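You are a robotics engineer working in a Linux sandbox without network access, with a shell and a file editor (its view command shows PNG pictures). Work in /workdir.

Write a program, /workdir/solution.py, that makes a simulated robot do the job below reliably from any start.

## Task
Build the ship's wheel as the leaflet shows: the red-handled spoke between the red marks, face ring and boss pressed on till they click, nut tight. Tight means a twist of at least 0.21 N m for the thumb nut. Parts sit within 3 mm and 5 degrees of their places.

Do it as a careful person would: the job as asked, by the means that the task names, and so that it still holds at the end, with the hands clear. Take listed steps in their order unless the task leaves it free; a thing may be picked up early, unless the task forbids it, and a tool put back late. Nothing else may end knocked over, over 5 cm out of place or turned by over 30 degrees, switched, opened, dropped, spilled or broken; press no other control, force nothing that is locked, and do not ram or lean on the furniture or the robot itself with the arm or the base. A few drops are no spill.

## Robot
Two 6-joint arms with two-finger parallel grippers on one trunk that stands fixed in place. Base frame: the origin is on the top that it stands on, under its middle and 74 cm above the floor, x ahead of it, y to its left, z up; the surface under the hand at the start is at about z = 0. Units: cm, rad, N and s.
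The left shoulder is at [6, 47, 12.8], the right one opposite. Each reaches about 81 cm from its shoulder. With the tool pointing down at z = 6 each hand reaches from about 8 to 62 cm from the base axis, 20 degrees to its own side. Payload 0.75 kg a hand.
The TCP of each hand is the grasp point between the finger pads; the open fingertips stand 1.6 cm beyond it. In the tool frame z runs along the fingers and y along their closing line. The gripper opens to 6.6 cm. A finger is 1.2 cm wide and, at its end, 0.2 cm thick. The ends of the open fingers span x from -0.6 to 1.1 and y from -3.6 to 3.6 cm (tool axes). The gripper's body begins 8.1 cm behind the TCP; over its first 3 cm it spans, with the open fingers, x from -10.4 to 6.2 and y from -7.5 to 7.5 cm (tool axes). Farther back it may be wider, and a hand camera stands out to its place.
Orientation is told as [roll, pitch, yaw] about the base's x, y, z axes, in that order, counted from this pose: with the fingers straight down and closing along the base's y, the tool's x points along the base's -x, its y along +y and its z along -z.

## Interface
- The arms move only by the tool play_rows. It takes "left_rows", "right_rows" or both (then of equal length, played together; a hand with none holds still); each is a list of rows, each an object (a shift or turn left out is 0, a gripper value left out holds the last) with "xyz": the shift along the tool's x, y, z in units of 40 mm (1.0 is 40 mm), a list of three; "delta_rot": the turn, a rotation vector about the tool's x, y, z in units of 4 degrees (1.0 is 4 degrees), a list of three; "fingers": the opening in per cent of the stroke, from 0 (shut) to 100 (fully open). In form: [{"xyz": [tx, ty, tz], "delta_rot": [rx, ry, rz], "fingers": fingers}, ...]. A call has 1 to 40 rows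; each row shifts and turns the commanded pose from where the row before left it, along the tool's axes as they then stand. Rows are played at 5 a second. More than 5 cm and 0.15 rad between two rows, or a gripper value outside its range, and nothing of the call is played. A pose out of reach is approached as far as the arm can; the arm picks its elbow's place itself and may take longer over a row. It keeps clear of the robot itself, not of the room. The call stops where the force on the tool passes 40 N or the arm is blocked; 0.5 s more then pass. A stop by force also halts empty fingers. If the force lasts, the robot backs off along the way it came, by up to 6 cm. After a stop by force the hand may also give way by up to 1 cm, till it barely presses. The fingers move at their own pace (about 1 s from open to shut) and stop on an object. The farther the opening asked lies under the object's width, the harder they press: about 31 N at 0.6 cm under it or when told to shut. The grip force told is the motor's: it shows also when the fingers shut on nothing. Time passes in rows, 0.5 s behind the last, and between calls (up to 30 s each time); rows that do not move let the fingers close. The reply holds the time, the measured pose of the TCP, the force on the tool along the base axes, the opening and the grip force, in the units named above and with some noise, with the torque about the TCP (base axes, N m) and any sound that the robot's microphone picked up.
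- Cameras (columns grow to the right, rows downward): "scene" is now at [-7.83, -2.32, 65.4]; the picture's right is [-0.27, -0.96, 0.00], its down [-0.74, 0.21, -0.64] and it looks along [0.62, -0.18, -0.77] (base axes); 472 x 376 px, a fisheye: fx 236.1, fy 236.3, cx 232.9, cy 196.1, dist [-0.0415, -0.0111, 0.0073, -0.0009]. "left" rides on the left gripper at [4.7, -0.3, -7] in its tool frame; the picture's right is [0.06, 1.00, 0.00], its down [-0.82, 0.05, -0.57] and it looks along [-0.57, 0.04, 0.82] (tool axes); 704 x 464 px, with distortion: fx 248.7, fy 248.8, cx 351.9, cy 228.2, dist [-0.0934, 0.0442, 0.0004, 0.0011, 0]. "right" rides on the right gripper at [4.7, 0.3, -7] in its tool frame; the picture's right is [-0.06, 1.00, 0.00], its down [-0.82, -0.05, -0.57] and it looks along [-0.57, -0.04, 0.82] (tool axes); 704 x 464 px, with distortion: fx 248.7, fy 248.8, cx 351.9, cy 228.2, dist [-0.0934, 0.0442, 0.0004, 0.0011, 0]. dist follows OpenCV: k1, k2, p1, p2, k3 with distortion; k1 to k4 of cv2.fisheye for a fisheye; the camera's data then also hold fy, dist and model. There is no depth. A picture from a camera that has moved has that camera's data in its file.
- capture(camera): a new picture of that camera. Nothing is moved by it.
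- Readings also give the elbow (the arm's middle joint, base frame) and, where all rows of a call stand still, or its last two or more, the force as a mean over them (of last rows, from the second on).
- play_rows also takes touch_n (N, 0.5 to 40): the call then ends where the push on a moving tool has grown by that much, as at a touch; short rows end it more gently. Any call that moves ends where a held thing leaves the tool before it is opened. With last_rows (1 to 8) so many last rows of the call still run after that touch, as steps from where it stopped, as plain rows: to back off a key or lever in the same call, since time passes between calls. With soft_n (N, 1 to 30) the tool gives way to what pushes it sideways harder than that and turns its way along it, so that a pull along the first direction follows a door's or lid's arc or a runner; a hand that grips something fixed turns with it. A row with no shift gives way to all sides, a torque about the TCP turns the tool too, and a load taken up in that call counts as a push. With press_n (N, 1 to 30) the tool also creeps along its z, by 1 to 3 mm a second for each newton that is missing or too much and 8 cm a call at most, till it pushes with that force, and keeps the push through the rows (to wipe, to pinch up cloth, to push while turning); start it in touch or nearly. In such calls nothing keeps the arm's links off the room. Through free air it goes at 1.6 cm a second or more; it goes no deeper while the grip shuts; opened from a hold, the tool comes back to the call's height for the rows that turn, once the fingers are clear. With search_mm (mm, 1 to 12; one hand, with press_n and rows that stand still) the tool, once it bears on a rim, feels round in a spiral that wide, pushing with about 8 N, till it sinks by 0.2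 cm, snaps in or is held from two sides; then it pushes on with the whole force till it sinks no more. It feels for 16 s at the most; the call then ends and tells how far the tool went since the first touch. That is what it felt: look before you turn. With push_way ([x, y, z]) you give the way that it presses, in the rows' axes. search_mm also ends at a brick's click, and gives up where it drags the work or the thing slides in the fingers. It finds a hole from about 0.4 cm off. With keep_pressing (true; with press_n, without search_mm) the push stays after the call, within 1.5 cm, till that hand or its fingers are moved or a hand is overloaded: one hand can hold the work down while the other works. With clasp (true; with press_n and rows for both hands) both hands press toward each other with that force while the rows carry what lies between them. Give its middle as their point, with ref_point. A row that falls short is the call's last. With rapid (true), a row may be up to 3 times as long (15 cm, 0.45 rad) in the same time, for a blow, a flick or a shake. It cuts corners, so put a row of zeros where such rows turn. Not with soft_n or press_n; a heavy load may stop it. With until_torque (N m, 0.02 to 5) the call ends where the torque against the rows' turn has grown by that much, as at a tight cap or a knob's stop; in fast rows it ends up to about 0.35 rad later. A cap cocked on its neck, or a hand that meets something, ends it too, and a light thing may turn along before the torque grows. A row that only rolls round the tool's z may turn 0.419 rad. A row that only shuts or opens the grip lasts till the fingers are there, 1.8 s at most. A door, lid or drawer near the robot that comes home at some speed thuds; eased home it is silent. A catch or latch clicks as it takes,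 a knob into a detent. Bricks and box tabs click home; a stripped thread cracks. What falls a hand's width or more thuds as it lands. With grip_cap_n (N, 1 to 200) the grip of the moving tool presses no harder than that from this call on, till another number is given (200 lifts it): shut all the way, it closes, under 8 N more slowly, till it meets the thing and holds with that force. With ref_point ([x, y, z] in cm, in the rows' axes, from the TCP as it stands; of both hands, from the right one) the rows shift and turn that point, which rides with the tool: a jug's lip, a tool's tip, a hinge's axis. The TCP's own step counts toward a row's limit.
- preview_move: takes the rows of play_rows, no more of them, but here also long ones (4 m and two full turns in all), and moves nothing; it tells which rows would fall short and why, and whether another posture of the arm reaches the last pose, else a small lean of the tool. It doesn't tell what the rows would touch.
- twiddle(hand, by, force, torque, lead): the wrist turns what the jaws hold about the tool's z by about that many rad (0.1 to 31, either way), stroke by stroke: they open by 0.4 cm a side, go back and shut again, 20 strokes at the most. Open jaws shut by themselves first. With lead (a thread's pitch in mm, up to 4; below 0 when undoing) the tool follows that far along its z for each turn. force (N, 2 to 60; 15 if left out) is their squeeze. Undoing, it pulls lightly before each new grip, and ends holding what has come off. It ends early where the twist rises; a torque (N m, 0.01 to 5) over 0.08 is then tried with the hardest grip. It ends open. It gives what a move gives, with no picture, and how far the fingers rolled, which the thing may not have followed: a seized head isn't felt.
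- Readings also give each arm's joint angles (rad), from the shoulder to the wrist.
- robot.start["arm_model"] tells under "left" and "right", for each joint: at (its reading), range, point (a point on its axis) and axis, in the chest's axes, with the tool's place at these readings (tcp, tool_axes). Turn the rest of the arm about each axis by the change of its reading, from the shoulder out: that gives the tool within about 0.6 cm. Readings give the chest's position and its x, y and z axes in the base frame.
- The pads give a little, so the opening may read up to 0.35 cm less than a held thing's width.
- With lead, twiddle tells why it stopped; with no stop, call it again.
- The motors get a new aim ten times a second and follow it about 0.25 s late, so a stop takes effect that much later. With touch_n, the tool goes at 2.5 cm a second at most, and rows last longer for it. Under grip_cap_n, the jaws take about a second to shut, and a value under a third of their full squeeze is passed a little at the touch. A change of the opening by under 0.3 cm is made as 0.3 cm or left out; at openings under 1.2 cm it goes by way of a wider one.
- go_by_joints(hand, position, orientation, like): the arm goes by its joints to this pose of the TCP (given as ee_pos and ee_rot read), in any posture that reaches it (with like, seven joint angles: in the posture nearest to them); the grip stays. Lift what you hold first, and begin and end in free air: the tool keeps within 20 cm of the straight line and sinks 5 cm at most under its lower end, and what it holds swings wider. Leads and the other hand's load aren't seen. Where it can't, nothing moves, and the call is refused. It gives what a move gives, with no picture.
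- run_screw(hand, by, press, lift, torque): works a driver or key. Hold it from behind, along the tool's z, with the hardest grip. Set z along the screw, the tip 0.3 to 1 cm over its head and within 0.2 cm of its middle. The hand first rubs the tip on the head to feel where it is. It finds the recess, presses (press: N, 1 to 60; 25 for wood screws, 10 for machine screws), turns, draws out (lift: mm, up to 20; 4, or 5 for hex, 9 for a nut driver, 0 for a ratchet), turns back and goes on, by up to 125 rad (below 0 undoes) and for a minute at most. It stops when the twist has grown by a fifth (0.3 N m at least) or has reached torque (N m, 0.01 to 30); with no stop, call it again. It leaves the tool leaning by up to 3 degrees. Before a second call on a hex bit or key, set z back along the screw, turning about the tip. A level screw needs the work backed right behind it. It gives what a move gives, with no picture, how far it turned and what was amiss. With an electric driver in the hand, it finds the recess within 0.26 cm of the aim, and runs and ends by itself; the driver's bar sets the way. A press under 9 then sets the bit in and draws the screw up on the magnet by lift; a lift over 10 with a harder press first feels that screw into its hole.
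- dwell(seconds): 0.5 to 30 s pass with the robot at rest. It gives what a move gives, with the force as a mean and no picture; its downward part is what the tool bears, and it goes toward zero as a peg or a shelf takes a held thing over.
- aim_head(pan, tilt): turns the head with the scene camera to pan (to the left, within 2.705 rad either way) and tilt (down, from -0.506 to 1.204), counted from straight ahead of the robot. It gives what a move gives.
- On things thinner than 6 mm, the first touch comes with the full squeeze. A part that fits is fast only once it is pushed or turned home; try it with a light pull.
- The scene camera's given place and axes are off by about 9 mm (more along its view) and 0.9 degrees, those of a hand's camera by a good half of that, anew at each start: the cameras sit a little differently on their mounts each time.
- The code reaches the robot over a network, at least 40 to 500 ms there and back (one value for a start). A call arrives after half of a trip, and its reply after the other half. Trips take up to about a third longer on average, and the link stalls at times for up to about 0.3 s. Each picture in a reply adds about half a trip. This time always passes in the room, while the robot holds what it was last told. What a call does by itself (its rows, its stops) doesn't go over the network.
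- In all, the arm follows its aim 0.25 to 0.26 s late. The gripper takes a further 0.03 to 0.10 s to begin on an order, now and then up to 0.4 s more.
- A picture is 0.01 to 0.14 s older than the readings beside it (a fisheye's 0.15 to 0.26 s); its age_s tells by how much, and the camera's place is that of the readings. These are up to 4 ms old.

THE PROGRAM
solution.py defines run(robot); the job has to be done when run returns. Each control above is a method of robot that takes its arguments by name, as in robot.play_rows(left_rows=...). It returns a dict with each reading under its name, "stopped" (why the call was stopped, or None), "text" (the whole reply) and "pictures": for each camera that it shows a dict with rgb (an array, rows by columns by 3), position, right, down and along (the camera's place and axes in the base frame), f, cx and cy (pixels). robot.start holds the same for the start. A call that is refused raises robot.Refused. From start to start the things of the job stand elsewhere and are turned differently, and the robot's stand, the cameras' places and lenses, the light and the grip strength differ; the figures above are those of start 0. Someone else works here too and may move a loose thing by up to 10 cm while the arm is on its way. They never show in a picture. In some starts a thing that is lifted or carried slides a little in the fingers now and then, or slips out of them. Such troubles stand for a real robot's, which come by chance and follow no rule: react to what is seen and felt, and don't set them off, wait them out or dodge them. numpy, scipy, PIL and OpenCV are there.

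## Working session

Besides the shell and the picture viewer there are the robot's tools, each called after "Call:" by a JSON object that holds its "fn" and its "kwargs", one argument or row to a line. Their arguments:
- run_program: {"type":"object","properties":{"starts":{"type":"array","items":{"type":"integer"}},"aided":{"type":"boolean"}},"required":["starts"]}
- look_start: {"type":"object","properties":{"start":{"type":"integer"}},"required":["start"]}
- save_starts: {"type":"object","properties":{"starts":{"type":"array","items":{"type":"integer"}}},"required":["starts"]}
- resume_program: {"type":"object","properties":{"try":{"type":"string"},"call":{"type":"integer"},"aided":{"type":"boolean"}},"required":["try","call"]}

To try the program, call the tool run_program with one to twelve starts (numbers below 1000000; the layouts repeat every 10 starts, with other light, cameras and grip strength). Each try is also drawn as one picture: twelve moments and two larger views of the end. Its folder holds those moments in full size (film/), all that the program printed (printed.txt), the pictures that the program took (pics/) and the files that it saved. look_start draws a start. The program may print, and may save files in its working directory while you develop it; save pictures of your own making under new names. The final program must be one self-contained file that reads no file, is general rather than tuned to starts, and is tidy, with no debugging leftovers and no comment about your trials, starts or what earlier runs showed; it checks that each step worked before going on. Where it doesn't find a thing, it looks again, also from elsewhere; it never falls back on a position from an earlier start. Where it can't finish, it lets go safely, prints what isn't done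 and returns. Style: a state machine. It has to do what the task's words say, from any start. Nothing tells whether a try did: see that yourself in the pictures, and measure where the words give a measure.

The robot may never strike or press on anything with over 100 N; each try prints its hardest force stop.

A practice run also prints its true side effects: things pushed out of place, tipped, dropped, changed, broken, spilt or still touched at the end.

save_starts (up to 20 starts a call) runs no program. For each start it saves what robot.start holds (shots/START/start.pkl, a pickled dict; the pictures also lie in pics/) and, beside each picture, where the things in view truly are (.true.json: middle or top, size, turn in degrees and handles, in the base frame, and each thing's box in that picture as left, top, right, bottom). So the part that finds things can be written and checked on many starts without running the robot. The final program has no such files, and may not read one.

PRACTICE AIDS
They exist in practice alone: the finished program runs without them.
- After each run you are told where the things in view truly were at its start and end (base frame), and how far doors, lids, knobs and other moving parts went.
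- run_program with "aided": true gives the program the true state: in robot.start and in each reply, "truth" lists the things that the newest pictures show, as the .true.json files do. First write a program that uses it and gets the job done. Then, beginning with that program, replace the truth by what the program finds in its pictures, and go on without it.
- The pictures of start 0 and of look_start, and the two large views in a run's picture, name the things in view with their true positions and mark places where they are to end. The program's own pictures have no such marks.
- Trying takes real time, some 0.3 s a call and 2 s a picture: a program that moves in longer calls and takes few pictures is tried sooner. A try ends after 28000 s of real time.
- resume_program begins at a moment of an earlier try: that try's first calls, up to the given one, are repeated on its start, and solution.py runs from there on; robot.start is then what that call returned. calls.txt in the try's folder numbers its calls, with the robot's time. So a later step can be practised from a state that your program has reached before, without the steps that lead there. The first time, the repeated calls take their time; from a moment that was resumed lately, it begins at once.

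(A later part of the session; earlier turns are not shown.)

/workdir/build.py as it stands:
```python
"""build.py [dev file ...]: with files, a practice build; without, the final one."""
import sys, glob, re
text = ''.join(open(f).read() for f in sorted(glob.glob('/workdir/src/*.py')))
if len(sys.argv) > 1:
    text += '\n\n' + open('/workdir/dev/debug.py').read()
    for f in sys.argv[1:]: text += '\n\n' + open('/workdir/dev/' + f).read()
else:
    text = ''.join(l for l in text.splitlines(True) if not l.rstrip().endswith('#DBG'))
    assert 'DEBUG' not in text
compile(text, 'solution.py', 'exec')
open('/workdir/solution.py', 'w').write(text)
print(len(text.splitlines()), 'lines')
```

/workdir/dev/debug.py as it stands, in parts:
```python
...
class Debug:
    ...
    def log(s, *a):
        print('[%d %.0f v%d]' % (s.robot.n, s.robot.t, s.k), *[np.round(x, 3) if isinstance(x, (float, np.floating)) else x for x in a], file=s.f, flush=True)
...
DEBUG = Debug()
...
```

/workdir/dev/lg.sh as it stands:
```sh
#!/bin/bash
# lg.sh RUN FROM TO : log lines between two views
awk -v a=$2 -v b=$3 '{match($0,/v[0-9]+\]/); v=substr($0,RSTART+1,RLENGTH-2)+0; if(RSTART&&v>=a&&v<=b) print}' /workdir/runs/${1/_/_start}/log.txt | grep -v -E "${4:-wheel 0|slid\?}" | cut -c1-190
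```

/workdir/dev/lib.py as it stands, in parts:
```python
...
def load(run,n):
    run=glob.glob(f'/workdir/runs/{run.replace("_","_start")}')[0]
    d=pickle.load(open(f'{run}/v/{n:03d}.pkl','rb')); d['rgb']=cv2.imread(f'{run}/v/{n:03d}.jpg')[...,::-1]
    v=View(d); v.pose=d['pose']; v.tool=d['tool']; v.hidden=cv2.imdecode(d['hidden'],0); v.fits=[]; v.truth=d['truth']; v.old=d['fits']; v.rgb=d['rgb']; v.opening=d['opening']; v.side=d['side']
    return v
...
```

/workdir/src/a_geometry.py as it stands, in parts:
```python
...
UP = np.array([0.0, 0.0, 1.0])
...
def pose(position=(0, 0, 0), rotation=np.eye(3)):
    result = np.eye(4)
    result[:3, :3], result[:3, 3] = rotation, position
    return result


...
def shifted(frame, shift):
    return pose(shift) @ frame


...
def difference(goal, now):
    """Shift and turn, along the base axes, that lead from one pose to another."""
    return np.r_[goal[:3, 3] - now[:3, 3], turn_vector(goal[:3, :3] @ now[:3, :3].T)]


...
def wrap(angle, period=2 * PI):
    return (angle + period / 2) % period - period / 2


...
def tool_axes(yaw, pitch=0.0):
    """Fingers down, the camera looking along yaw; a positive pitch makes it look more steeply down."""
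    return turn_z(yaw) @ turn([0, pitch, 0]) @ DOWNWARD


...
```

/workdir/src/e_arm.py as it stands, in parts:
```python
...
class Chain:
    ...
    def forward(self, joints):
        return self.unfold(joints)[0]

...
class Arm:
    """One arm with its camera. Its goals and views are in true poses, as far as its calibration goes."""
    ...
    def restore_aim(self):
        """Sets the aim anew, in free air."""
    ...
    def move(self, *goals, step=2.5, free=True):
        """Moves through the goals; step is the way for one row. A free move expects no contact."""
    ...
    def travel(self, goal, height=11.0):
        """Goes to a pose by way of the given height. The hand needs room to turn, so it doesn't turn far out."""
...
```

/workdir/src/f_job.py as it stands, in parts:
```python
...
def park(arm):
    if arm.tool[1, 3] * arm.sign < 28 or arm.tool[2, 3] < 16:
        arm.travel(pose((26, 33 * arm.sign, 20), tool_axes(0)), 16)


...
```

```bash
cd /workdir; python3 - <<'E'
import pickle, numpy as np
np.set_printoptions(precision=1, suppress=True, linewidth=220, floatmode='fixed')
rec=pickle.load(open('runs/017_start20/rec.pkl','rb'))
R=[r for r in rec if r[1]==(21,0,15)]
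q0=R[0][5]
for r in R[:62]:
    tau=r[8].T@np.r_[r[7][:3]/100,r[7][3:]]
    print(r[2][:3],r[3],(r[5]-q0)*1000,'lead',(r[4]-r[5])*1000,'tau',np.round(tau,2), 'chk',np.abs(r[6][[0,1,3,4,5,6]]-r[5]).max().round(4))
E
```

```text
tri 16.0 [0.0 0.0 0.0 0.0 0.0 0.0] lead [ -0.4 -24.7  -3.4  -1.7  -4.0  -0.2] tau [ 0.3  0.9  0.9  0.1  0.2 -0.0] chk 0.0015
tri 16.9 [-0.1  0.5 -1.2 -0.0  0.7 -0.1] lead [  1.8 -20.2  -7.3   0.8  -2.2   2.4] tau [0.2 0.9 1.2 0.1 0.6 0.0] chk 0.0022
tri 17.9 [ 3.5 -0.4 -0.3 -0.4 -1.2  3.6] lead [  0.1 -14.3 -13.1   3.6   2.2   1.2] tau [-0.0  1.5  2.8 -0.1  1.7 -0.0] chk 0.0005
tri 18.8 [ 4.0 -0.6 -0.6  5.5 -1.8  2.8] lead [  1.6  -9.1 -17.8   0.2   5.3   4.5] tau [ 0.1  0.1  1.2  0.0  1.0 -0.0] chk 0.0008
tri 19.8 [ 5.2 -0.1 -1.9  5.5 -1.2  4.0] lead [  2.4  -4.6 -21.6   2.7   7.2   5.8] tau [-0.2  1.1  2.5 -0.1  1.7  0.0] chk 0.0013
tri 20.7 [  4.9   4.5 -13.5  11.0   2.7   3.6] lead [  4.7  -4.2 -15.0  -0.3   5.8   8.7] tau [-0.3  0.8  3.1 -0.2  2.2 -0.0] chk 0.0016
tri 21.7 [  8.9   9.6 -16.5   8.7   4.2   8.6] lead [  2.7  -4.3 -16.9   4.6   6.8   6.1] tau [-0.1  1.1  3.2 -0.1  2.2 -0.1] chk 0.002
tri 22.6 [ 13.0  16.7 -26.9  10.5  11.2  12.7] lead [  0.6  -6.4 -11.6   5.3   2.3   4.6] tau [-0.3  0.7  2.8 -0.2  1.9  0.0] chk 0.0017
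tri 23.5 [ 14.9  20.6 -32.0  10.9  14.3  14.5] lead [  0.8  -5.3 -11.4   7.4   1.7   5.2] tau [-0.2 -0.0  1.6 -0.2  1.5 -0.0] chk 0.0019
tri 24.5 [ 16.2  23.0 -32.4  14.5  14.5  23.7] lead [  1.4  -2.7 -16.1   6.3   4.0  -1.5] tau [-0.0  1.1  2.7 -0.1  1.9  0.0] chk 0.002
tri 25.5 [ 15.2  24.9 -33.1  18.8  14.5  22.6] lead [  0.4  -9.6 -10.3  -0.5   1.5  -2.8] tau [ 0.1  0.3  1.7 -0.0  1.4  0.0] chk 0.0022
tri 26.4 [ 14.7  25.3 -33.8  18.8  14.8  20.0] lead [ -1.0 -15.0  -4.7  -3.0  -1.3  -2.7] tau [0.6 0.8 1.9 0.2 1.2 0.0] chk 0.0023
tri 27.3 [ 12.9  24.9 -33.1  18.4  12.6  19.3] lead [ -1.3 -19.6  -0.4  -5.1  -1.6  -4.5] tau [ 0.1  0.2  0.8  0.1  0.6 -0.0] chk 0.0015
tri 28.2 [ 12.5  26.7 -36.3   9.6  15.7  18.2] lead [ -2.9 -26.5   7.8   1.2  -7.2  -5.9] tau [ 0.1 -1.0 -1.8  0.1 -1.0 -0.0] chk 0.0033
tri 29.2 [ 10.9  25.2 -26.1   9.0   9.2  16.6] lead [ -3.3 -29.9   2.6  -0.7  -3.2  -6.8] tau [ 0.3 -1.3 -2.3  0.1 -1.2  0.0] chk 0.0014
tri 30.2 [  6.2  25.9 -27.1   9.3  11.6  11.9] lead [ -0.6 -35.6   8.7  -3.5  -8.1  -4.6] tau [-0.0 -0.1 -1.4 -0.0 -1.1  0.0] chk 0.0022
tri 31.1 [ 6.5 23.7 -8.8  5.8 -0.8  4.2] lead [ -2.8 -38.4  -4.7  -2.6   1.8   0.6] tau [ 0.3 -0.4 -2.0  0.2 -1.6 -0.0] chk 0.0024
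tri 32.0 [  4.0  25.6 -13.2   4.6   6.1   4.8] lead [ -2.3 -45.3   4.8  -3.9  -7.6  -2.5] tau [ 0.2  1.5  0.4  0.1 -0.6  0.0] chk 0.0037
tri 33.0 [ 3.7 19.3 -0.8 -1.1 -3.0  2.9] lead [ -4.1 -44.0  -2.6  -0.6  -1.0  -3.1] tau [ 0.0 -0.3 -3.1  0.1 -2.4  0.0] chk 0.0023
tri 34.0 [ 0.2 16.9  0.9 -0.8 -0.3 -0.6] lead [ -2.6 -46.6   0.7  -3.5  -6.2  -2.1] tau [ 1.0 -0.4 -3.2  0.5 -2.5  0.0] chk 0.0022
tri 35.0 [-2.1 13.9  4.6 -1.2 -3.0 -3.0] lead [ -2.2 -48.6   2.0  -5.5  -6.0  -2.2] tau [ 0.0  0.1 -1.6  0.1 -1.5  0.0] chk 0.0012
tri 36.0 [-3.0  9.6  3.9 -7.0 -2.0 -3.6] lead [ -3.3 -49.3   7.7  -2.2  -9.5  -4.1] tau [ 0.4 -0.4 -2.8  0.2 -2.3 -0.0] chk 0.0018
tri 36.9 [ -5.0   0.0  16.3 -10.7 -13.4  -5.3] lead [ -3.4 -44.8   0.2  -1.0  -0.6  -4.9] tau [-0.0 -0.9 -3.2  0.0 -2.2 -0.0] chk 0.0022
tri 37.8 [ -6.2  -7.6  25.3 -11.0 -16.6  -3.6] lead [ -4.1 -42.1  -3.7  -3.2   0.1  -9.2] tau [ 0.3 -0.2 -3.2  0.2 -2.6  0.0] chk 0.0023
tri 38.7 [-11.3  -7.9  22.0  -9.3 -14.5  -9.7] lead [ -1.1 -46.9   4.6  -7.5  -4.5  -5.5] tau [ 0.4 -0.2 -3.1  0.2 -2.5  0.0] chk 0.0035
tri 39.7 [-11.9 -12.5  29.3 -15.6 -18.3 -18.0] lead [ -2.4 -47.2   2.2  -3.7  -3.2   0.3] tau [ 0.4 -0.4 -3.0  0.2 -2.2  0.0] chk 0.0032
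tri 40.6 [-15.4 -16.6  32.9 -15.9 -19.9 -21.5] lead [ -1.0 -48.1   3.6  -5.8  -4.1   1.3] tau [ 0.1 -1.0 -3.4  0.0 -2.3 -0.0] chk 0.0008
tri 41.6 [-14.9 -21.8  38.9 -23.0 -20.4 -21.6] lead [ -3.4 -47.9   2.7  -1.2  -6.1  -1.1] tau [ 0.2 -0.5 -3.1  0.1 -2.2  0.0] chk 0.0021
tri 42.5 [-15.7 -22.5  39.8 -23.0 -20.6 -22.4] lead [ -0.7 -42.2  -3.2   1.3  -3.4   2.2] tau [-0.1 -0.0 -1.6  0.1 -1.3 -0.0] chk 0.002
tri 43.4 [-15.6 -24.1  41.8 -23.3 -22.9 -22.2] lead [  1.2 -35.6 -10.2   4.1   1.4   4.5] tau [-0.2  1.3  0.9 -0.1  0.1 -0.0] chk 0.0013
tri 44.4 [-15.6 -25.3  41.5 -15.4 -22.8 -19.7] lead [  3.2 -29.4 -15.0  -1.3   3.8   4.4] tau [0.2 2.0 1.7 0.0 0.3 0.0] chk 0.0011
tri 45.3 [-15.0 -24.5  38.9 -15.4 -21.0 -19.1] lead [  4.6 -25.2 -17.4   1.2   4.5   6.4] tau [ 0.2  1.1  1.1 -0.0  0.4 -0.0] chk 0.0016
tri 46.3 [-12.8 -25.4  32.3 -13.5 -19.9 -18.1] lead [  4.4 -19.3 -15.7   1.7   5.9   7.9] tau [ 0.0  1.4  2.3 -0.1  1.1 -0.1] chk 0.0013
tri 47.2 [-11.4 -24.3  30.1 -11.3 -18.1 -16.9] lead [  5.0 -15.5 -18.5   2.1   6.6   9.1] tau [-0.1  2.0  2.5 -0.1  1.0 -0.0] chk 0.0013
tri 48.2 [ -9.5 -23.3  21.5  -4.9 -13.6  -6.3] lead [  5.1 -11.4 -15.0  -1.8   4.6   1.1] tau [-0.3  1.2  2.8 -0.2  1.6 -0.0] chk 0.002
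tri 49.1 [ -8.2 -24.9  17.9  -5.2 -15.4  -5.0] lead [  5.8  -4.8 -16.3   1.0   8.9   2.3] tau [-0.3  1.1  2.9 -0.2  1.8 -0.0] chk 0.0016
tri 50.1 [ -4.4 -16.9   6.0  -3.1  -5.9  -3.4] lead [ 4.1 -7.8 -9.5  1.4  1.9  3.1] tau [ 0.2  1.1  3.3  0.0  2.2 -0.0] chk 0.0015
tri 51.0 [ -2.2 -16.2   5.9  -3.2  -6.4  -1.1] lead [  3.8  -3.6 -14.3   3.9   4.9   3.4] tau [ 0.1  0.4  1.9 -0.0  1.5 -0.0] chk 0.0012
tri 51.9 [  2.1 -12.1   4.2  -2.9  -6.8   5.2] lead [  1.5  -2.7 -17.6   6.1   7.8  -0.4] tau [-0.3  0.7  2.9 -0.2  2.1 -0.0] chk 0.0013
tri 52.9 [ 4.3 -4.5 -5.0  1.2  0.0  5.3] lead [  1.3  -5.2 -13.5   4.5   3.5   2.0] tau [-0.3  1.0  3.0 -0.2  1.9 -0.1] chk 0.0018
tri 53.9 [ 6.6 -2.4 -7.3  1.2  0.4  9.5] lead [  1.1  -2.3 -16.1   7.1   5.6   0.3] tau [-0.3  0.3  2.0 -0.1  1.6 -0.0] chk 0.0019
tri 54.8 [  7.5   9.2 -21.5  10.1  11.3  10.2] lead [ 2.1 -8.9 -6.9  0.7 -2.8  2.1] tau [-0.1  1.1  3.0 -0.1  2.0 -0.0] chk 0.0019
tri 55.8 [  9.1  10.1 -21.9  13.0  10.3  11.6] lead [  2.6  -4.8 -11.5   0.3   0.7   3.1] tau [-0.2  1.0  2.4 -0.1  1.6  0.0] chk 0.0014
tri 56.7 [  9.8  10.9 -22.6  13.0  10.1  12.4] lead [  3.8  -0.6 -15.8   2.8   3.4   4.9] tau [-0.5  0.1  1.4 -0.3  1.3  0.0] chk 0.0011
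tri 57.7 [ 13.2  19.5 -28.1  14.0  11.9  15.7] lead [  2.4  -4.2 -15.3   4.3   4.1   4.1] tau [-0.2  1.2  3.1 -0.2  2.0 -0.0] chk 0.0013
tri 58.6 [ 17.0  24.5 -35.5  14.1  14.2  19.6] lead [  0.6  -4.2 -12.9   6.7   4.3   2.7] tau [-0.4  1.2  3.2 -0.2  2.1 -0.0] chk 0.0013
cre 59.9 [ 17.5  26.0 -38.3  14.1  15.5  20.0] lead [  0.2  -5.7 -10.1   6.7   3.0   2.2] tau [-0.4  0.7  2.8 -0.2  2.0 -0.0] chk 0.0013
cre 61.6 [ 16.6  25.2 -38.3  16.0  15.9  19.1] lead [  1.0  -4.9 -10.1   4.8   2.6   3.1] tau [-0.0  0.9  2.7 -0.1  1.8 -0.0] chk 0.0015
cre 64.4 [ 17.3  26.6 -40.6  16.0  16.9  17.8] lead [ 0.4 -6.3 -7.8  4.8  1.6  4.5] tau [-0.4  0.8  2.1 -0.2  1.4  0.0] chk 0.0014
cre 69.1 [ 18.3  28.1 -42.9  16.0  17.6  18.8] lead [-0.7 -7.8 -5.6  4.8  0.9  3.4] tau [ 0.1 -0.1  0.4 -0.1  0.4 -0.0] chk 0.0014
cre 77.8 [ 18.2  30.5 -42.2  16.8  18.4  18.7] lead [ -0.6 -10.3  -6.2   4.0   0.1   3.5] tau [ 0.0 -0.4  0.1 -0.0  0.3 -0.0] chk 0.0019
big 78.8 [-13.9 -27.7  43.5 -22.2 -20.2 -20.7] lead [ -4.5 -42.0  -1.9  -2.1  -6.3  -2.1] tau [ 0.2 -0.9 -3.0  0.1 -2.0 -0.0] chk 0.001
cre 80.0 [-14.7 -30.6  47.8 -24.1 -21.4 -21.3] lead [ -3.6 -39.2  -6.3  -0.1  -5.1  -1.4] tau [ 0.5 -0.1 -3.1  0.2 -2.4  0.0] chk 0.0017
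cre 81.7 [-14.9 -31.3  48.5 -24.1 -21.2 -21.5] lead [ -3.5 -38.4  -6.9  -0.1  -5.3  -1.3] tau [ 0.2 -0.7 -2.8  0.2 -1.9  0.0] chk 0.0013
cre 84.5 [-15.2 -33.1  50.3 -24.5 -23.3 -21.8] lead [ -3.2 -36.6  -8.7   0.3  -3.2  -1.0] tau [ 0.8  0.5 -1.3  0.3 -1.3  0.0] chk 0.0012
cre 89.2 [-15.7 -35.7  50.2 -26.0 -23.4 -22.3] lead [ -2.7 -34.0  -8.7   1.7  -3.1  -0.5] tau [ 0.2  0.3 -1.1  0.1 -1.0 -0.0] chk 0.0014
cre 98.0 [-16.7 -39.1  52.6 -25.5 -25.6 -21.3] lead [ -1.7 -30.7 -11.1   1.2  -0.9  -1.4] tau [-0.3 -0.1 -1.1 -0.1 -0.8  0.0] chk 0.0009
ran 99.5 [ -2.7 -18.3  13.4  -9.3  -6.6   0.6] lead [  3.0  -2.3 -15.2   4.3   4.8   0.2] tau [-0.2  1.1  3.2 -0.1  2.1 -0.0] chk 0.0011
aft 101.3 [ -1.5 -16.1   9.8  -9.3  -5.1   1.8] lead [  1.8  -4.5 -11.6   4.3   3.4  -1.0] tau [-0.5  0.9  3.0 -0.2  2.0 -0.0] chk 0.0017
ran 102.8 [  1.0 -12.2   8.8  -7.0  -1.3  -2.8] lead [ 2.8 -2.9 -6.2  2.2  3.7 -1.9] tau [-0.5 -1.5 -1.4 -0.2 -0.3  0.0] chk 0.0014
aft 104.5 [  1.5 -11.4  10.1  -6.7  -1.5  -2.2] lead [ 2.3 -3.7 -7.4  1.9  3.9 -2.4] tau [-0.2 -1.0 -1.0 -0.2 -0.2 -0.0] chk 0.0015
ran 106.1 [  1.5 -11.2  13.4  -6.7  -5.0  -2.2] lead [  1.3  -0.9 -10.6   1.2   5.5  -3.1] tau [ 0.0 -1.3 -1.5 -0.1 -0.4  0.0] chk 0.0015
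```

```bash
cd /workdir; cat > dev/y1a.py <<'E'
import pickle, numpy as np, sys
np.set_printoptions(precision=1, suppress=True, linewidth=220, floatmode='fixed')
for run in ('017_start20','017_start28'):
  rec=pickle.load(open(f'runs/{run}/rec.pkl','rb'))
  for spot in ((21,0,15),(32,35,13),(30,-3,13)):
    R=[r for r in rec if r[1]==spot]
    print(run,spot,R[0][5].round(2).tolist(), 'Jz',R[0][8][2,1:3])
    for tag in ('tri','rand','after'):
        out=[]
        for j in range(6):
            s=''
            for sg in (1,-1):
                L=[(r[4]-r[5])[j]*1000 for k,r in enumerate(R) if r[2]==tag and k>2 and sg*((R[k][5]-R[k-(2 if tag=='after' else 1)][5])[j])>(.002 if tag=='tri' else .006)]
                s+='%5.1f±%3.1f '%(np.mean(L),np.std(L)) if L else ' '*10
            out.append(s)
        print('  ',tag[:3],'|'.join(out))
E
python3 dev/y1a.py
```

```text
017_start20 (21, 0, 15) [1.26, 0.49, 1.12, -0.0, 1.53, 1.76] Jz [-49.3 -29.9]
   tri   2.2±1.4  -1.6±0.8 | -4.9±1.9 -45.7±3.3 |  0.3±2.9 -10.8±7.9 |  1.1±2.3  -0.7±2.4 | -1.0±5.0  -1.4±2.3 |  2.5±2.4  -1.9±2.3 
   ran   2.7±1.5  -5.1±0.6 | -4.2±3.6 -47.7±2.7 | -3.2±4.4 -11.7±5.1 |  2.6±2.3  -1.5±2.2 |  4.7±3.8   0.1±1.2 |  2.8±2.8  -5.4±3.0 
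   aft   1.7±1.2  -3.8±0.4 | -5.9±2.6 -45.3±2.3 | -4.2±3.2 -10.1±3.6 |  1.9±1.6  -1.0±1.4 |  4.5±3.0   3.3±3.4 |  1.6±2.5  -3.9±2.4 
017_start20 (32, 35, 13) [0.43, -0.18, 2.1, -0.0, 1.21, 0.93] Jz [-28.8 -28.3]
   tri   0.0±1.4  -2.2±1.9 |  0.8±1.3 -26.3±7.2 |  2.9±2.2 -13.9±2.3 | -0.2±1.6  -1.0±2.2 |  4.4±2.4  -4.7±1.8 | -0.4±2.8  -1.9±3.3 
   ran   3.7±2.8  -2.5±2.5 |  0.8±2.8 -28.4±1.3 |  2.5±3.5 -14.2±1.8 |  4.4±1.1  -1.0±2.7 |  5.8±3.0  -4.5±4.0 | -0.1±3.7   0.7±1.5 
   aft   1.7±2.4  -1.9±2.7 | -2.1±3.2 -26.2±0.0 |  0.6±2.3 -10.8±1.9 |  5.1±0.5  -0.9±2.6 |  4.9±3.0  -2.3±3.9 | -0.2±3.6   0.9±2.4 
017_start20 (30, -3, 13) [1.07, 0.53, 1.12, 0.0, 1.49, 0.57] Jz [-50.2 -29.9]
   tri   1.9±0.8  -1.8±0.5 | -5.8±2.6 -47.3±1.5 |  0.7±3.9 -10.2±5.2 |  2.6±1.5  -0.8±1.0 | -0.1±3.6  -3.6±3.8 |  1.5±2.3  -2.3±2.5 
   ran   2.6±1.4  -3.5±0.9 | -5.3±3.3 -48.3±0.9 |  2.1±3.5  -9.4±5.4 |  3.8±2.0  -2.9±2.4 |  3.1±4.6  -6.1±1.6 |  3.8±3.3  -5.5±2.7 
   aft   1.8±1.3  -2.8±0.9 | -6.6±3.1 -45.3±1.0 |  0.2±3.7  -7.2±4.9 |  2.3±1.7  -1.0±2.3 |  1.0±3.7  -5.0±1.8 |  2.7±3.3  -3.9±2.3 
017_start28 (21, 0, 15) [1.26, 0.49, 1.14, 0.01, 1.52, 1.76] Jz [-49.3 -29.9]
   tri   1.6±0.9  -2.2±1.1 | -4.6±2.6 -44.7±1.4 |  2.1±2.4 -14.1±4.2 |  2.0±1.5  -1.4±1.3 |  2.6±2.7  -2.1±4.2 |  2.2±2.7  -2.8±2.2 
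   ran   2.4±1.3  -3.8±0.5 | -6.0±2.3 -44.4±1.7 | -3.1±2.6 -11.4±2.3 |  0.2±1.9  -2.4±2.0 |  3.8±3.0   0.2±2.1 |  3.6±1.3  -3.9±2.7 
   aft   1.6±1.1  -3.6±0.6 | -7.6±2.3 -42.9±0.9 | -3.8±3.3 -10.1±2.2 | -0.7±1.6  -0.4±2.3 |  1.7±3.8   0.4±2.2 |  3.1±1.8  -3.8±2.3 
017_start28 (32, 35, 13) [0.43, -0.18, 2.1, 0.0, 1.22, 0.93] Jz [-28.7 -28.1]
   tri   1.4±1.8  -0.7±1.1 |  0.1±2.0 -26.6±1.6 |  1.8±1.7 -14.0±2.5 | -0.2±1.2  -1.2±1.7 |  1.5±1.7  -0.8±0.9 |  1.7±2.1  -0.2±3.1 
   ran   1.3±1.8  -3.2±3.5 | -0.7±1.8 -26.9±1.0 |  3.9±2.0 -12.9±2.4 |  2.4±2.9  -2.3±1.0 |  4.8±3.3  -6.9±3.6 | -0.7±4.2  -6.5±4.9 
   aft   0.3±1.8  -2.8±1.9 | -1.9±1.7 -24.8±0.6 |  0.8±2.5 -10.3±3.0 |  2.0±2.4  -1.5±1.2 |  3.7±3.1  -5.4±2.1 | -1.9±3.0  -5.0±3.8 
017_start28 (30, -3, 13) [1.07, 0.53, 1.14, -0.0, 1.48, 0.57] Jz [-50.2 -29.9]
   tri   1.2±0.7  -1.7±0.4 | -6.2±8.4 -48.7±0.8 |  0.4±7.4 -10.6±3.7 |  3.1±1.3  -2.8±1.7 | -0.7±2.9  -2.9±4.3 |  0.5±3.1  -1.3±2.4 
   ran   2.8±1.8  -2.8±1.0 | -5.6±1.3 -47.1±2.1 |  2.2±5.3  -9.1±7.0 |  3.9±0.4  -2.0±2.5 |  0.1±4.9  -6.3±2.3 |  3.5±3.1  -4.4±3.1 
   aft   2.3±1.5  -2.1±0.9 | -7.0±0.2 -46.3±1.6 | -0.2±4.3  -7.3±5.2 |  2.7±0.1  -0.8±2.5 | -0.9±3.3  -5.7±2.5 |  2.4±2.8  -3.3±2.6 
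```

```bash
cd /workdir; sed -n '54,70p' runs/015_start20/mycalls.txt | cut -c1-200; dev/lg.sh 015_20 16 27
```

```text
54 143.8 play_rows {'left_rows': 21} [18.13, -5.89, 7.09] F [-0.1, -0.7, -1.2] M [0.14, -0.02, -0.02] 1.26 30.8 
55 143.8 capture {'camera': 'left'} 
56 147.0 play_rows {'left_rows': 8} [18.24, -5.9, 4.74] F [-1.3, 7.6, -2.4] M [-0.21, -0.09, -0.03] 1.26 30.5 
57 147.0 capture {'camera': 'left'} 
58 150.4 play_rows {'left_rows': 8} [18.31, -5.8, 4.85] F [-1.3, 4.9, -1.0] M [-0.04, -0.06, 0.03] 1.26 31.1 
59 150.4 capture {'camera': 'left'} 
60 153.7 play_rows {'left_rows': 8} [18.44, -5.69, 4.29] F [2.3, -6.5, -0.6] M [0.21, 0.08, 0.0] 1.26 31.0 
61 153.7 capture {'camera': 'left'} 
62 157.2 play_rows {'left_rows': 9} [18.33, -5.57, 4.21] F [-1.9, 5.2, -2.9] M [-0.21, -0.11, -0.01] 1.26 30.9 
63 157.2 capture {'camera': 'left'} 
64 160.6 play_rows {'left_rows': 9} [18.43, -5.61, 4.24] F [-1.9, 2.7, -2.9] M [-0.23, 0.01, -0.02] 1.26 31.5 
65 160.6 capture {'camera': 'left'} 
66 164.1 play_rows {'left_rows': 9} [18.36, -5.56, 4.25] F [-0.3, 0.6, -3.5] M [-0.09, -0.01, 0.03] 1.26 31.1 
67 164.1 capture {'camera': 'left'} 
68 167.6 play_rows {'left_rows': 9} [18.53, -5.69, 4.72] F [-1.4, 2.5, -2.5] M [-0.14, -0.03, 0.0] 1.26 30.9 
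69 167.6 capture {'camera': 'left'} 
70 171.1 play_rows {'left_rows': 9} [18.48, -5.64, 3.8] F [1.8, -5.8, 1.9] M [0.26, 0.03, -0.03] 1.26 31.1 
[44 120 v16] lying 0.789 237 [27.508 30.665  2.307] [ 3.1  2.9  7.7 -0.   1.2  0.2]
[46 124 v17] lying 0.781 237 [27.457 30.672  2.326] [-0.5  0.1  0.2  0.   1.4 -0. ]
[46 124 v17] == grip red-handled spoke 12 left
[51 134 v17] gripped 1.26 [-0.4  0.  -0.1 -0.  -0.  -0.2]
[52 136 v17] == carry red-handled spoke 12 left
[54 144 v17] == line_up red-handled spoke 12 left
[55 144 v18] held 0.701 187 [-0.8 -0.3  0.3 -0.  -0.7  0.1]
[55 144 v18]   off [ 2.9 -2.  37.9 -0.1 -0.6  0.4] T[-4.0, -7.1, 6.6] 152/90
[57 147 v19] held 0.801 186 [-1.  -0.2  0.7 -0.  -0.4 -0.1]
[57 147 v19]   off [ 2.5 -0.8 15.1 -0.1  0.3 -0.2] T[-3.9, -7.1, 4.3] 151/91
[59 150 v20] held 0.786 182 [-1.  -0.3  1.1 -0.   0.3  0.4]
[59 150 v20]   off [ 1.2 -0.8 16.2 -0.1  0.8  0.5] T[-3.8, -7.0, 4.3] 152/91
[61 154 v21] held 0.842 183 [-0.9 -0.2  1.4 -0.   0.1  0.2]
[61 154 v21]   off [ 0.   0.1 11.  -0.2  0.  -0.2] T[-3.7, -6.9, 3.8] 151/90
[63 157 v22] held 0.813 182 [-1.1 -0.2  1.7 -0.   2.7  0.1]
[63 157 v22]   off [-0.8 -1.7 10.5 -0.3  3.   0.1] T[-3.8, -6.8, 3.6] 151/93
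[65 161 v23] held 0.817 175 [-1.  -0.1  1.8 -0.   4.8  0.3]
[65 161 v23]   off [-0.4 -0.6 10.9 -0.3  2.6  0.2] T[-3.7, -6.8, 3.7] 151/92
[67 164 v24] held 0.823 175 [-1.1 -0.1  2.1 -0.   5.5  0.2]
[67 164 v24]   off [-0.4 -1.6 10.8 -0.5  1.1 -0.2] T[-3.8, -6.8, 3.7] 151/90
[69 168 v25] held 0.794 175 [-1.3 -0.1  2.3 -0.   5.8  0.2]
[69 168 v25]   off [-0.2  0.6 15.9 -0.   0.1 -0.2] T[-3.7, -6.9, 4.3] 152/89
[69 168 v25] == lower red-handled spoke 12 left
[71 171 v26] held 0.834 175 [-1.8 -0.1  2.4 -0.   5.2  0.2]
[71 171 v26]   off [-0.5 -0.4  6.5  0.5 -0.8 -0.1] T[-3.7, -6.9, 3.3] 152/89
[73 174 v27] held 0.782 174 [-1.3 -0.1  2.2 -0.   5.4  0.1]
[73 174 v27]   off [-0.4 -0.7  5.3  0.5 -0.6 -0.1] T[-3.8, -6.8, 3.2] 152/89
[73 174 v27] !! TROUBLE it has caught on something
[74 174 v27]    truth [([21.1, -0.9, 3.1], 152.0, 0), ([17.4, -7.7, 3.2], 152.0, 89)]
[74 174 v27] == recover red-handled spoke 12 left
[75 176 v27] == carry red-handled spoke 12 left
[77 182 v27] == line_up red-handled spoke 12 left
```

```bash
cd /workdir; python3 - <<'E'
import pickle, numpy as np
np.set_printoptions(precision=0, suppress=True, linewidth=220, floatmode='fixed', sign=' ')
rec=pickle.load(open('runs/017_start20/rec.pkl','rb'))
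R=[r for r in rec if r[1]==(21,0,15)]
L=[0,1,3,4,5,6]
q0=R[0][6][L]
f=lambda a:' '.join('%4.0f'%x for x in a)
for r in R[:58]:
    print(r[2][:3],f((r[6][L]-q0)*1000),' | lead',f((r[4]-r[6][L])*1000),' | solved-read',f((r[5]-r[6][L])*1000))
E
head -c 1500 runs/015_start20/calls.txt
```

```text
tri    0    0    0    0    0    0  | lead   -2  -24   -4   -1   -2   -1  | solved-read   -1    1   -0    1    2   -1
tri    0    0    0    0    0    0  | lead    0  -19   -9    1    0    1  | solved-read   -2    1   -2    1    2   -1
tri    2    0   -1    0    0    2  | lead    0  -14  -13    4    3    2  | solved-read    0    1    0    0    0    0
tri    3    0   -1    7    0    2  | lead    1   -9  -18   -1    5    4  | solved-read   -0    0   -0   -1   -0   -0
tri    3    0   -1    7    0    4  | lead    3   -4  -23    2    8    5  | solved-read    1    1   -1   -1    0   -1
tri    5    6  -14   11    4    4  | lead    3   -5  -15    0    6    7  | solved-read   -1   -1    0    1    0   -2
tri    7   11  -15   11    4    6  | lead    3   -5  -19    3    9    8  | solved-read    1   -0   -2   -2    2    1
tri   12   18  -26   11   11   11  | lead    0   -7  -13    5    4    5  | solved-read   -0   -0   -1    0    2    1
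tri   14   21  -31   12   14   14  | lead    0   -5  -13    7    4    5  | solved-read   -1    1   -2   -0    2   -1
tri   16   23  -31   16   14   23  | lead    0   -2  -18    5    6   -2  | solved-read   -1    1   -2   -1    2   -0
tri   16   27  -33   18   14   23  | lead   -2  -11  -11    1    4   -4  | solved-read   -2   -1   -1    1    2   -2
tri   14   27  -33   18   14   19  | lead   -2  -16   -6   -2    1   -3  | solved-read   -1   -1   -1    1    2   -0
tri   12   27  -35   18   14   18  | lead   -2  -21    1   -4   -1   -4  | solved-read   -0   -1    1    1    0    0
tri   12   27  -35   11   14   18  | lead   -4  -26    6    0   -4   -7  | solved-read   -1    1   -2   -1    3   -1
tri   10   27  -28    9   11   16  | lead   -4  -31    4   -0   -3   -7  | solved-read   -0   -1    1    1   -0   -1
tri    5   27  -26    9   11   11  | lead   -1  -36    7   -3   -6   -5  | solved-read   -0   -0   -2    1    2   -0
tri    5   27  -10    7    2    4  | lead   -3  -41   -4   -3    1   -0  | solved-read    0   -2    1   -1   -1   -1
tri    3   25  -10    5    4    4  | lead   -3  -44    1   -4   -4   -3  | solved-read   -0    2   -4    0    4   -0
tri    3   21   -3   -1    0    4  | lead   -5  -45   -1   -0   -2   -5  | solved-read   -1   -1    2    1   -1   -2
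tri    0   16    2   -1   -1    0  | lead   -4  -45   -1   -3   -4   -4  | solved-read   -1    2   -2    1    2   -2
tri   -4   16    4   -1   -1   -3  | lead   -2  -50    2   -5   -6   -3  | solved-read    0   -1    0    0   -0   -1
tri   -4   11    4   -7   -1   -3  | lead   -4  -50    7   -2   -9   -6  | solved-read   -0   -0   -1    1    0   -2
tri   -7    0   18  -10  -14   -5  | lead   -3  -44   -2   -1    2   -6  | solved-read    1    1   -2   -0    2   -1
tri   -7   -7   25  -10  -15   -7  | lead   -5  -42   -4   -4    0   -7  | solved-read   -1    0   -0   -0   -0    2
tri  -12   -8   25  -10  -15  -10  | lead   -2  -46    1   -6   -2   -6  | solved-read   -1    1   -4    1    2   -1
tri  -12  -12   32  -15  -19  -19  | lead   -4  -47   -1   -4   -1    0  | solved-read   -1    0   -3    0    2   -0
tri  -16  -15   33  -15  -19  -22  | lead   -2  -49    3   -6   -3    1  | solved-read   -1   -1   -1   -0    1   -1
tri  -16  -22   40  -21  -21  -22  | lead   -4  -47    1   -3   -4   -2  | solved-read   -0    1   -2   -1    2   -1
tri  -18  -22   40  -22  -21  -22  | lead    0  -42   -4    1   -1    1  | solved-read    1    0   -1   -0    2   -2
tri  -18  -22   40  -22  -21  -22  | lead    2  -37   -9    3    1    3  | solved-read    1   -1    1   -1   -0   -1
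tri  -16  -24   40  -15  -21  -21  | lead    2  -30  -14   -1    4    5  | solved-read   -1   -0    1    0   -0    0
tri  -16  -24   39  -15  -21  -21  | lead    4  -25  -18    1    6    7  | solved-read   -0    0   -1    0    2    1
tri  -14  -24   32  -12  -17  -19  | lead    4  -20  -16    1    5    8  | solved-read   -0   -0   -0   -1   -1   -0
tri  -12  -24   30  -12  -17  -17  | lead    4  -15  -19    3    7    8  | solved-read   -1    1   -0    1    0   -1
tri  -11  -24   23   -5  -14   -8  | lead    5  -10  -17   -1    7    2  | solved-read    0    2   -2    1    2    1
tri   -9  -24   18   -3  -14   -7  | lead    5   -5  -17   -1    9    3  | solved-read   -1    0   -1   -2    0    1
tri   -5  -15    7   -3   -5   -3  | lead    3   -9  -11    2    3    2  | solved-read   -1   -1   -1    0    1   -1
tri   -4  -15    5   -3   -5   -1  | lead    4   -4  -14    4    5    2  | solved-read    0   -0    0    0    0   -1
tri    2  -10    4   -1   -5    4  | lead    0   -4  -18    5    8   -0  | solved-read   -1   -1   -0   -1   -0    0
tri    3   -3   -5    2    0    6  | lead    1   -6  -14    4    5    0  | solved-read   -0   -1   -0   -0    2   -2
tri    5   -1   -7    2    0    7  | lead    1   -3  -17    7    8    2  | solved-read    0   -0   -1   -0    2    1
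tri    7    9  -21   11   11    9  | lead    1   -8   -8    0   -1    2  | solved-read   -1    1   -1   -0    2    0
tri    9   11  -21   14   11   11  | lead    1   -5  -13   -0    2    3  | solved-read   -1   -0   -1   -0    1   -0
tri    9   11  -22   14   11   11  | lead    3    0  -17    2    4    5  | solved-read   -1    1   -1   -0    1    0
tri   12   21  -29   16   14   14  | lead    2   -5  -15    3    4    5  | solved-read   -0   -1    0   -1   -1    1
tri   16   25  -35   16   16   18  | lead    0   -4  -14    5    4    3  | solved-read   -0    0   -1   -1   -0    0
cre   16   27  -38   16   16   18  | lead    0   -6  -11    5    4    3  | solved-read    0   -0   -1   -1    1    1
cre   16   27  -38   16   16   18  | lead    0   -6  -11    5    4    3  | solved-read   -1   -1   -1    1    1    0
cre   16   28  -40   16   18   18  | lead    0   -7   -9    5    2    3  | solved-read   -0   -0   -1    1    0   -1
cre   17   28  -42   16   18   18  | lead   -1   -7   -7    5    2    3  | solved-read   -0    1   -1    1    1   -0
cre   17   30  -42   16   18   18  | lead   -1   -9   -7    5    2    3  | solved-read   -0    1   -1    1    2   -0
big  -16  -27   44  -22  -19  -21  | lead   -4  -42   -3   -2   -6   -3  | solved-read    1    0   -1    0    0   -1
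cre  -16  -29   49  -24  -21  -21  | lead   -4  -40   -8    0   -4   -3  | solved-read   -0   -1   -2    0    1   -1
cre  -16  -31   49  -24  -21  -22  | lead   -4  -38   -8    0   -4   -2  | solved-read   -0    1   -1    0    1   -1
cre  -16  -33   51  -24  -22  -22  | lead   -4  -36  -10    0   -3   -2  | solved-read   -1    1   -1    0    0   -1
cre  -18  -34   51  -24  -22  -22  | lead   -2  -35  -10    0   -3   -2  | solved-read    1   -1   -1   -1    0   -1
cre  -18  -38   53  -24  -24  -22  | lead   -2  -31  -12    0   -1   -2  | solved-read   -0   -0   -1   -1   -0   -0
ran   -4  -17   14   -8   -5    0  | lead    3   -3  -16    4    5   -0  | solved-read   -0   -0   -1   -1   -0   -0
1 1.0 s go_by_joints
2 5.0 s play_rows
3 5.9 s go_by_joints
4 9.4 s play_rows
5 10.9 s play_rows
6 11.1 s capture
7 13.0 s play_rows
8 13.3 s capture
9 21.5 s play_rows
10 21.7 s capture
11 27.8 s play_rows
12 28.1 s capture
13 33.7 s play_rows
14 33.9 s capture
15 37.8 s play_rows
16 43.9 s play_rows
17 44.1 s capture
18 48.2 s play_rows
19 52.0 s play_rows
20 52.3 s capture
21 55.8 s play_rows
22 60.7 s play_rows
23 62.7 s play_rows
24 62.9 s capture
25 64.8 s play_rows
26 65.0 s capture
27 73.6 s play_rows
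28 73.8 s capture
29 80.0 s play_rows
30 80.3 s capture
31 85.3 s play_rows
32 85.6 s capture
33 89.8 s play_rows
34 95.9 s play_rows
35 96.1 s capture
36 100.9 s play_rows
37 104.6 s play_rows
38 104.8 s capture
39 107.9 s play_rows
40 113.2 s play_rows
41 113.4 s capture
42 118.9 s play_rows
43 120.5 s play_rows
44 120.7 s capture
45 123.5 s play_rows
46 123.7 s capture
47 127.0 s play_rows
48 129.1 s play_rows
49 131.3 s play_rows
50 132.4 s play_rows
51 133.7 s play_rows
52 136.1 s play_rows
53 138.7 s play_rows
54 143.8 s play_rows
55 144.1 s capture
56 147.0 s play_rows
57 147.2 s capture
58 150.4 s play_rows
59 150.6 s capture
60 153.7 s play_rows
61 153.9 s capture
62 157.2 s play_rows
63 157.5 s capture
64 160.6 s play_rows
65 160.8 s capture
66 164.1 s play_rows
67 164.2 s capture
68 167.6 s play_rows
69 167.8 s capture
70 171.1 s play_rows
71 171.4 s capture
72 174.2 s play_rows
73 174.5 s capture
74 175.3 s capture
75 176.5 s play_rows
76 179.3 s play_rows
77
```

```bash
cd /workdir; cat > dev/y2.py <<'E'
def run(robot):
    robot = DEBUG.wrap(robot)
    arms = Arm(robot, "right"), Arm(robot, "left")
    for a in arms: park(a)
    arm = arms[1]
    Arm.learn = lambda self: None
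    def say(tag):
        goal, ways = arm.lesson
        DEBUG.log(tag.ljust(8), ways.astype(int), ((goal - arm.joints) * 1000).round(0), (10 * difference(arm.chain.forward(goal), arm.chain.forward(arm.joints))[:3]).round(1), arm.joints[2].round(2))
    rack = pose((28, 30, 8), tool_axes(0.05))
    for k, (spot, yaw) in enumerate((((18.3, -5.8, 8), 1.08), ((25, 3, 8), -2.0), ((18.3, -5.8, 8), 1.08), ((21, -1, 8), 0.3))):
        G = pose(spot, tool_axes(yaw))
        for _ in range(2):
            arm.travel(rack); say('rack')
            arm.travel(G); say('wheel')
        for rep in range(2):
            for _ in range(3):
                arm.move(shifted(G, .6 * UP), G, step=.5); say('updown')
            arm.move(shifted(G, 2 * UP), step=.5); say('up')
            arm.move(G, step=.5); say('down')
            arm.move(shifted(G, -1.6 * UP), step=.35); say('lower')
            arm.move(G, step=.5); say('up')
            if rep == 0 and k % 2:
                arm.aim_known = False; arm.restore_aim(); DEBUG.log('restored')
            elif rep == 0: break
    r = robot.preview_move(left_rows=[{}]); DEBUG.log(r['text'])
E
python3 build.py y2.py
```

```text
1781 lines
```

Call:
{"fn": "run_program", "kwargs": {
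  "starts": [20],
  "aided": true
}}

```text
start 20: the program ran to its end; ended at 233 s after 80 calls; force stops 0; side effects: none; picture: runs/018_start20/film.png
truly, at the start (base frame, cm): wheel back middle [21.1, -0.9, 3.1], turned 152.0 degrees; red handled spoke middle [30.1, 30.9, 2.3], turned -87.0 degrees; spoke middle [30.3, 27.1, 2.3], turned -87.0 degrees; spoke middle [30.5, 23.3, 2.3], turned -87.0 degrees; spoke middle [29.2, 49.8, 2.3], turned -87.0 degrees; spoke middle [29.4, 46.0, 2.3], turned -87.0 degrees; spoke middle [29.5, 42.3, 2.3], turned -87.0 degrees; spoke middle [29.7, 38.5, 2.3], turned -87.0 degrees; spoke middle [29.9, 34.7, 2.3], turned -87.0 degrees; hub plate middle [28.6, -31.7, 1.4], turned -88.0 degrees; face ring middle [27.1, -30.9, 2.2], turned 16.0 degrees; thumb nut middle [33.8, -47.0, 1.4], turned -88.0 degrees; red boss middle [24.9, -49.0, 1.8], turned 179.0 degrees; leaflet middle [55.0, -2.3, 13.3], turned -91.0 degrees; wheel parts board middle [28.8, -35.7, 0.8], turned -88.0 degrees; wheel parts board middle [29.3, 36.6, 1.3], turned -87.0 degrees
truly, at the end (base frame, cm): wheel back middle [21.1, -0.9, 3.1], turned 152.0 degrees; red handled spoke middle [30.1, 30.9, 2.3], turned -87.0 degrees; spoke middle [30.3, 27.1, 2.3], turned -87.0 degrees; spoke middle [30.5, 23.3, 2.3], turned -87.0 degrees; spoke middle [29.2, 49.8, 2.3], turned -87.0 degrees; spoke middle [29.4, 46.0, 2.3], turned -87.0 degrees; spoke middle [29.5, 42.3, 2.3], turned -87.0 degrees; spoke middle [29.7, 38.5, 2.3], turned -87.0 degrees; spoke middle [29.9, 34.7, 2.3], turned -87.0 degrees; hub plate middle [28.6, -31.7, 1.4], turned -88.0 degrees; face ring middle [27.1, -30.9, 2.2], turned 16.0 degrees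; thumb nut middle [33.8, -47.0, 1.4], turned -88.0 degrees; red boss middle [24.9, -49.0, 1.8], turned 179.0 degrees; wheel parts board middle [28.8, -35.7, 0.8], turned -88.0 degrees; leaflet middle [55.0, -2.3, 13.3], turned -91.0 degrees; wheel parts board middle [29.3, 36.6, 1.3], turned -87.0 degrees
```

```bash
cd /workdir; cat runs/018_start20/log.txt | cut -c1-200
```

```text
[5 12 v0] rack     [ 1  1  1 -1 -1  1] [ 1.  2.  2.  2. -5.  1.] [-0.1 -0.6 -1. ] 2.23
[7 20 v0] wheel    [ 1  1  1 -1 -1  1] [  1.   2. -10.   1.   6.   2.] [-0.8 -1.2  1.6] 0.96
[9 27 v0] rack     [-1  1  1  1 -1 -1] [ 1.  3.  1.  0. -4.  0.] [-0.1 -0.4 -1.1] 2.24
[11 34 v0] wheel    [ 1  1  1 -1 -1  1] [-2.  0. -9.  2.  7. -1.] [ 0.6 -0.7  2.6] 0.96
[12 37 v0] updown   [-1  1  1  1 -1 -1] [ 2.  1. -9. -2.  2.  3.] [-0.3 -1.7  2.1] 0.96
[13 39 v0] updown   [ 1  1  1 -1 -1  1] [  1.   1. -14.   0.   6.   2.] [-0.2 -2.   3.5] 0.97
[14 41 v0] updown   [ 1  1  1  0 -1  1] [-0. -1. -4.  0.  1.  1.] [ 0.2 -0.7  1.5] 0.96
[15 44 v0] up       [ 0 -1 -1  1  1  1] [ -0.  -3. -18.  -0.  13.   1.] [ 0.5 -1.2  6.7] 0.92
[16 46 v0] down     [ 0  1  1 -1 -1  1] [ 0. -3. -5.  4. -0.  1.] [-0.8 -1.5  3.1] 0.96
[17 49 v0] lower    [ 1  1  1  1 -1  1] [-2. -1. -6.  1.  1. -1.] [ 1.3 -1.1  2.2] 1.0
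[18 51 v0] up       [-1 -1 -1  1  1 -1] [ 0. -6.  2. -0.  2.  1.] [-0.3  0.4  2.9] 0.95
[20 58 v0] rack     [-1  1  1  0 -1 -1] [ 1.  1.  1.  3. -1. -4.] [-0.6 -0.7 -0.4] 2.24
[22 68 v0] wheel    [ 1  1  1  1 -1 -1] [-1. -2.  5.  0. -9. -4.] [ 0.7 -0.2 -0.6] 1.37
[24 77 v0] rack     [-1  1  1  1 -1  1] [ 3.  4.  0. -2. -3.  1.] [-0.2 -0.6 -1.1] 2.24
[26 87 v0] wheel    [ 1  1  1 -1 -1 -1] [-2.  1. -2.  2. -4. -2.] [ 0.9 -0.9 -0.1] 1.38
[27 89 v0] updown   [-1  1  1  1 -1 -1] [ 2. -2. -5. -0.  0.  2.] [-0.1 -1.6  2.2] 1.38
[28 92 v0] updown   [ 1  1  1  0 -1  1] [-0. -4.  9.  1. -8. -3.] [-0.3  0.7 -0.6] 1.37
[29 94 v0] updown   [ 0  1  1  1 -1 -1] [-0. -2. -4.  1.  2. -0.] [ 0.2 -0.7  2.1] 1.38
[30 96 v0] up       [ 0 -1 -1  1  1 -1] [-0. -1. -2. -1.  1.  0.] [ 0.5 -0.1  1. ] 1.34
[31 99 v0] down     [ 0  1  1 -1 -1  0] [-1. -4.  6.  0. -6. -3.] [ 0.   0.6 -0.1] 1.37
[32 102 v0] lower    [-1  1  1  0 -1 -1] [ 1. -0.  4.  3. -6. -2.] [-0.9 -0.5 -0.9] 1.4
[33 104 v0] up       [ 1 -1 -1  1  1 -1] [-2.  1. -0. -0. -0.  0.] [ 0.9  0.2 -0.3] 1.38
[34 105 v0] restored
[35 107 v0] updown   [ 0  1  1 -1 -1  1] [-1. -8. 10.  2. -6. -5.] [-0.4  1.4  0.9] 1.37
[36 110 v0] updown   [-1  1  1  1 -1 -1] [ 1. -3. -2.  2. -4. -5.] [-0.2 -1.7  1.9] 1.38
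[37 112 v0] updown   [ 1  1  1  1 -1 -1] [-3. -0.  1.  2. -5.  1.] [ 1.3 -0.2 -0.2] 1.38
[38 114 v0] up       [-1 -1 -1  1  1  1] [ 4. -6.  6. -2. -0. -1.] [-1.7  0.7  1.4] 1.34
[39 117 v0] down     [ 1  1  1 -1 -1 -1] [-3. -2.  2.  2. -4. -1.] [1.  0.1 0.4] 1.38
[40 119 v0] lower    [-1  1  1  1 -1 -1] [ 1. -2.  0.  0.  1.  3.] [-0.6 -0.   0.7] 1.41
[41 122 v0] up       [ 1 -1 -1  0  1  1] [-2.  1.  1. -0. -2. -2.] [ 0.8  0.3 -0.7] 1.38
[43 131 v0] rack     [-1  1  1  1 -1  1] [-1.  7. -3. -0. -4. -2.] [ 1.3 -0.7 -1.1] 2.24
[45 138 v0] wheel    [ 1  1  1  0 -1  1] [-0. -2.  3. -0. -8. -2.] [ 0.5 -0.9  0.3] 0.95
[47 146 v0] rack     [-1  1  1 -1 -1 -1] [ 2. 12. -5.  2. -8. -0.] [ 1.7 -2.3 -2. ] 2.24
[49 153 v0] wheel    [ 1  1  1  0 -1  1] [ 0. -3. -2.  1.  1. -1.] [-0.2 -0.5  2.4] 0.96
[50 155 v0] updown   [ 0  1  1  1 -1 -1] [ 0. -4. -1. -1. -2. -1.] [ 0.3 -0.6  2.4] 0.95
[51 158 v0] updown   [ 0  1  1 -1 -1 -1] [ 0.  1. -6.  3.  5.  1.] [-0.7 -0.5  1.3] 0.96
[52 160 v0] updown   [ 1  1  1  1 -1  1] [-0.  1. -2. -4. -2. -1.] [ 1.  -0.7  0.1] 0.96
[53 163 v0] up       [ 0 -1 -1 -1  1 -1] [  0.   6. -13.  -2.   6.   2.] [ 0.5 -1.3  0.5] 0.91
[54 165 v0] down     [ 1  1  1 -1 -1  1] [-0.  1. -4.  3.  0. -1.] [-0.4 -1.1  1. ] 0.96
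[55 168 v0] lower    [ 0  1  1  1 -1 -1] [ 1.  3. -9. -0.  4.  1.] [ 0.  -1.4  1.4] 1.0
[56 170 v0] up       [ 1 -1 -1  0  1  1] [ -1.   7. -17.   0.  11.  -1.] [ 0.7 -1.5  1.5] 0.97
[58 178 v0] rack     [-1  1  1  1 -1 -1] [ 4.  1. -4. -4.  5.  9.] [-0.2 -0.6  0.7] 2.24
[60 184 v0] wheel    [ 1  1  1 -1 -1  1] [ 0. -1. -5.  0.  3.  1.] [ 0.  -0.7  1.7] 1.24
[62 191 v0] rack     [-1  1  1  0 -1 -1] [ 6. -1. -1. -2.  2. 11.] [-1.  -0.9  0.3] 2.24
[64 198 v0] wheel    [ 1  1  1 -1 -1  1] [-0.  2. -7.  0.  3.  3.] [ 0.4 -1.1  1.1] 1.25
[65 200 v0] updown   [ 0  1  1  0 -1  1] [ 0.  3. -6. -2.  0.  1.] [ 0.6 -1.4  0.3] 1.25
[66 203 v0] updown   [ 1  1  1 -1 -1  1] [ 1. -6.  6.  0. -5.  3.] [-0.5  0.2  1.3] 1.23
[67 205 v0] updown   [ 1  1  1  0 -1  1] [ 1. -6.  2.  0.  3.  3.] [-0.5  0.7  2.3] 1.24
[68 208 v0] up       [ 1 -1 -1  0  1  1] [-0. -3. -1. -2.  2.  2.] [0.4 0.4 1.6] 1.2
[69 210 v0] down     [ 0  1  1 -1 -1  1] [ 1. -6.  7.  0. -7.  3.] [-0.4  0.3  0.8] 1.23
[70 213 v0] lower    [ 1  1  1  0 -1  1] [ 0. -1. -4. -3.  0.  3.] [ 0.7 -1.   1.8] 1.27
[71 215 v0] up       [ 1 -1 -1 -1  1  1] [ 0.  5. -9. -2.  3.  3.] [ 0.7 -1.4  0.3] 1.25
[72 216 v0] restored
[73 218 v0] updown   [ 0  1  1 -1 -1  1] [ 0. -6.  8.  0. -4.  2.] [-0.5  1.1  0.4] 1.23
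[74 221 v0] updown   [ 0  1  1  0 -1  1] [ 1. -2.  1. -2. -2. -1.] [ 0.2 -0.2  0.6] 1.24
[75 223 v0] updown   [ 1  1  1 -1 -1 -1] [-2. -2.  2.  1. -3.  1.] [ 0.7 -0.1  0.7] 1.24
[76 226 v0] up       [-1 -1 -1  1  1  1] [-1. -3.  3.  0. -0. -1.] [0.3 0.7 0.5] 1.19
[77 228 v0] down     [-1  1  1  0 -1 -1] [ 2. -0. -2. -2.  2.  5.] [-0.7 -0.3  0.6] 1.24
[78 231 v0] lower    [ 1  1  1 -1 -1  1] [-0. -3.  3.  2. -2.  1.] [-0.4  0.1  0.7] 1.26
[79 233 v0] up       [ 0 -1 -1  1  1  1] [-1. -4. -2.  0.  4.  1.] [0.3 0.2 2.6] 1.24
[80 233 v0]    >> preview_move {'every row is in reach': ''}
[80 233 v0] every row is in reach
```

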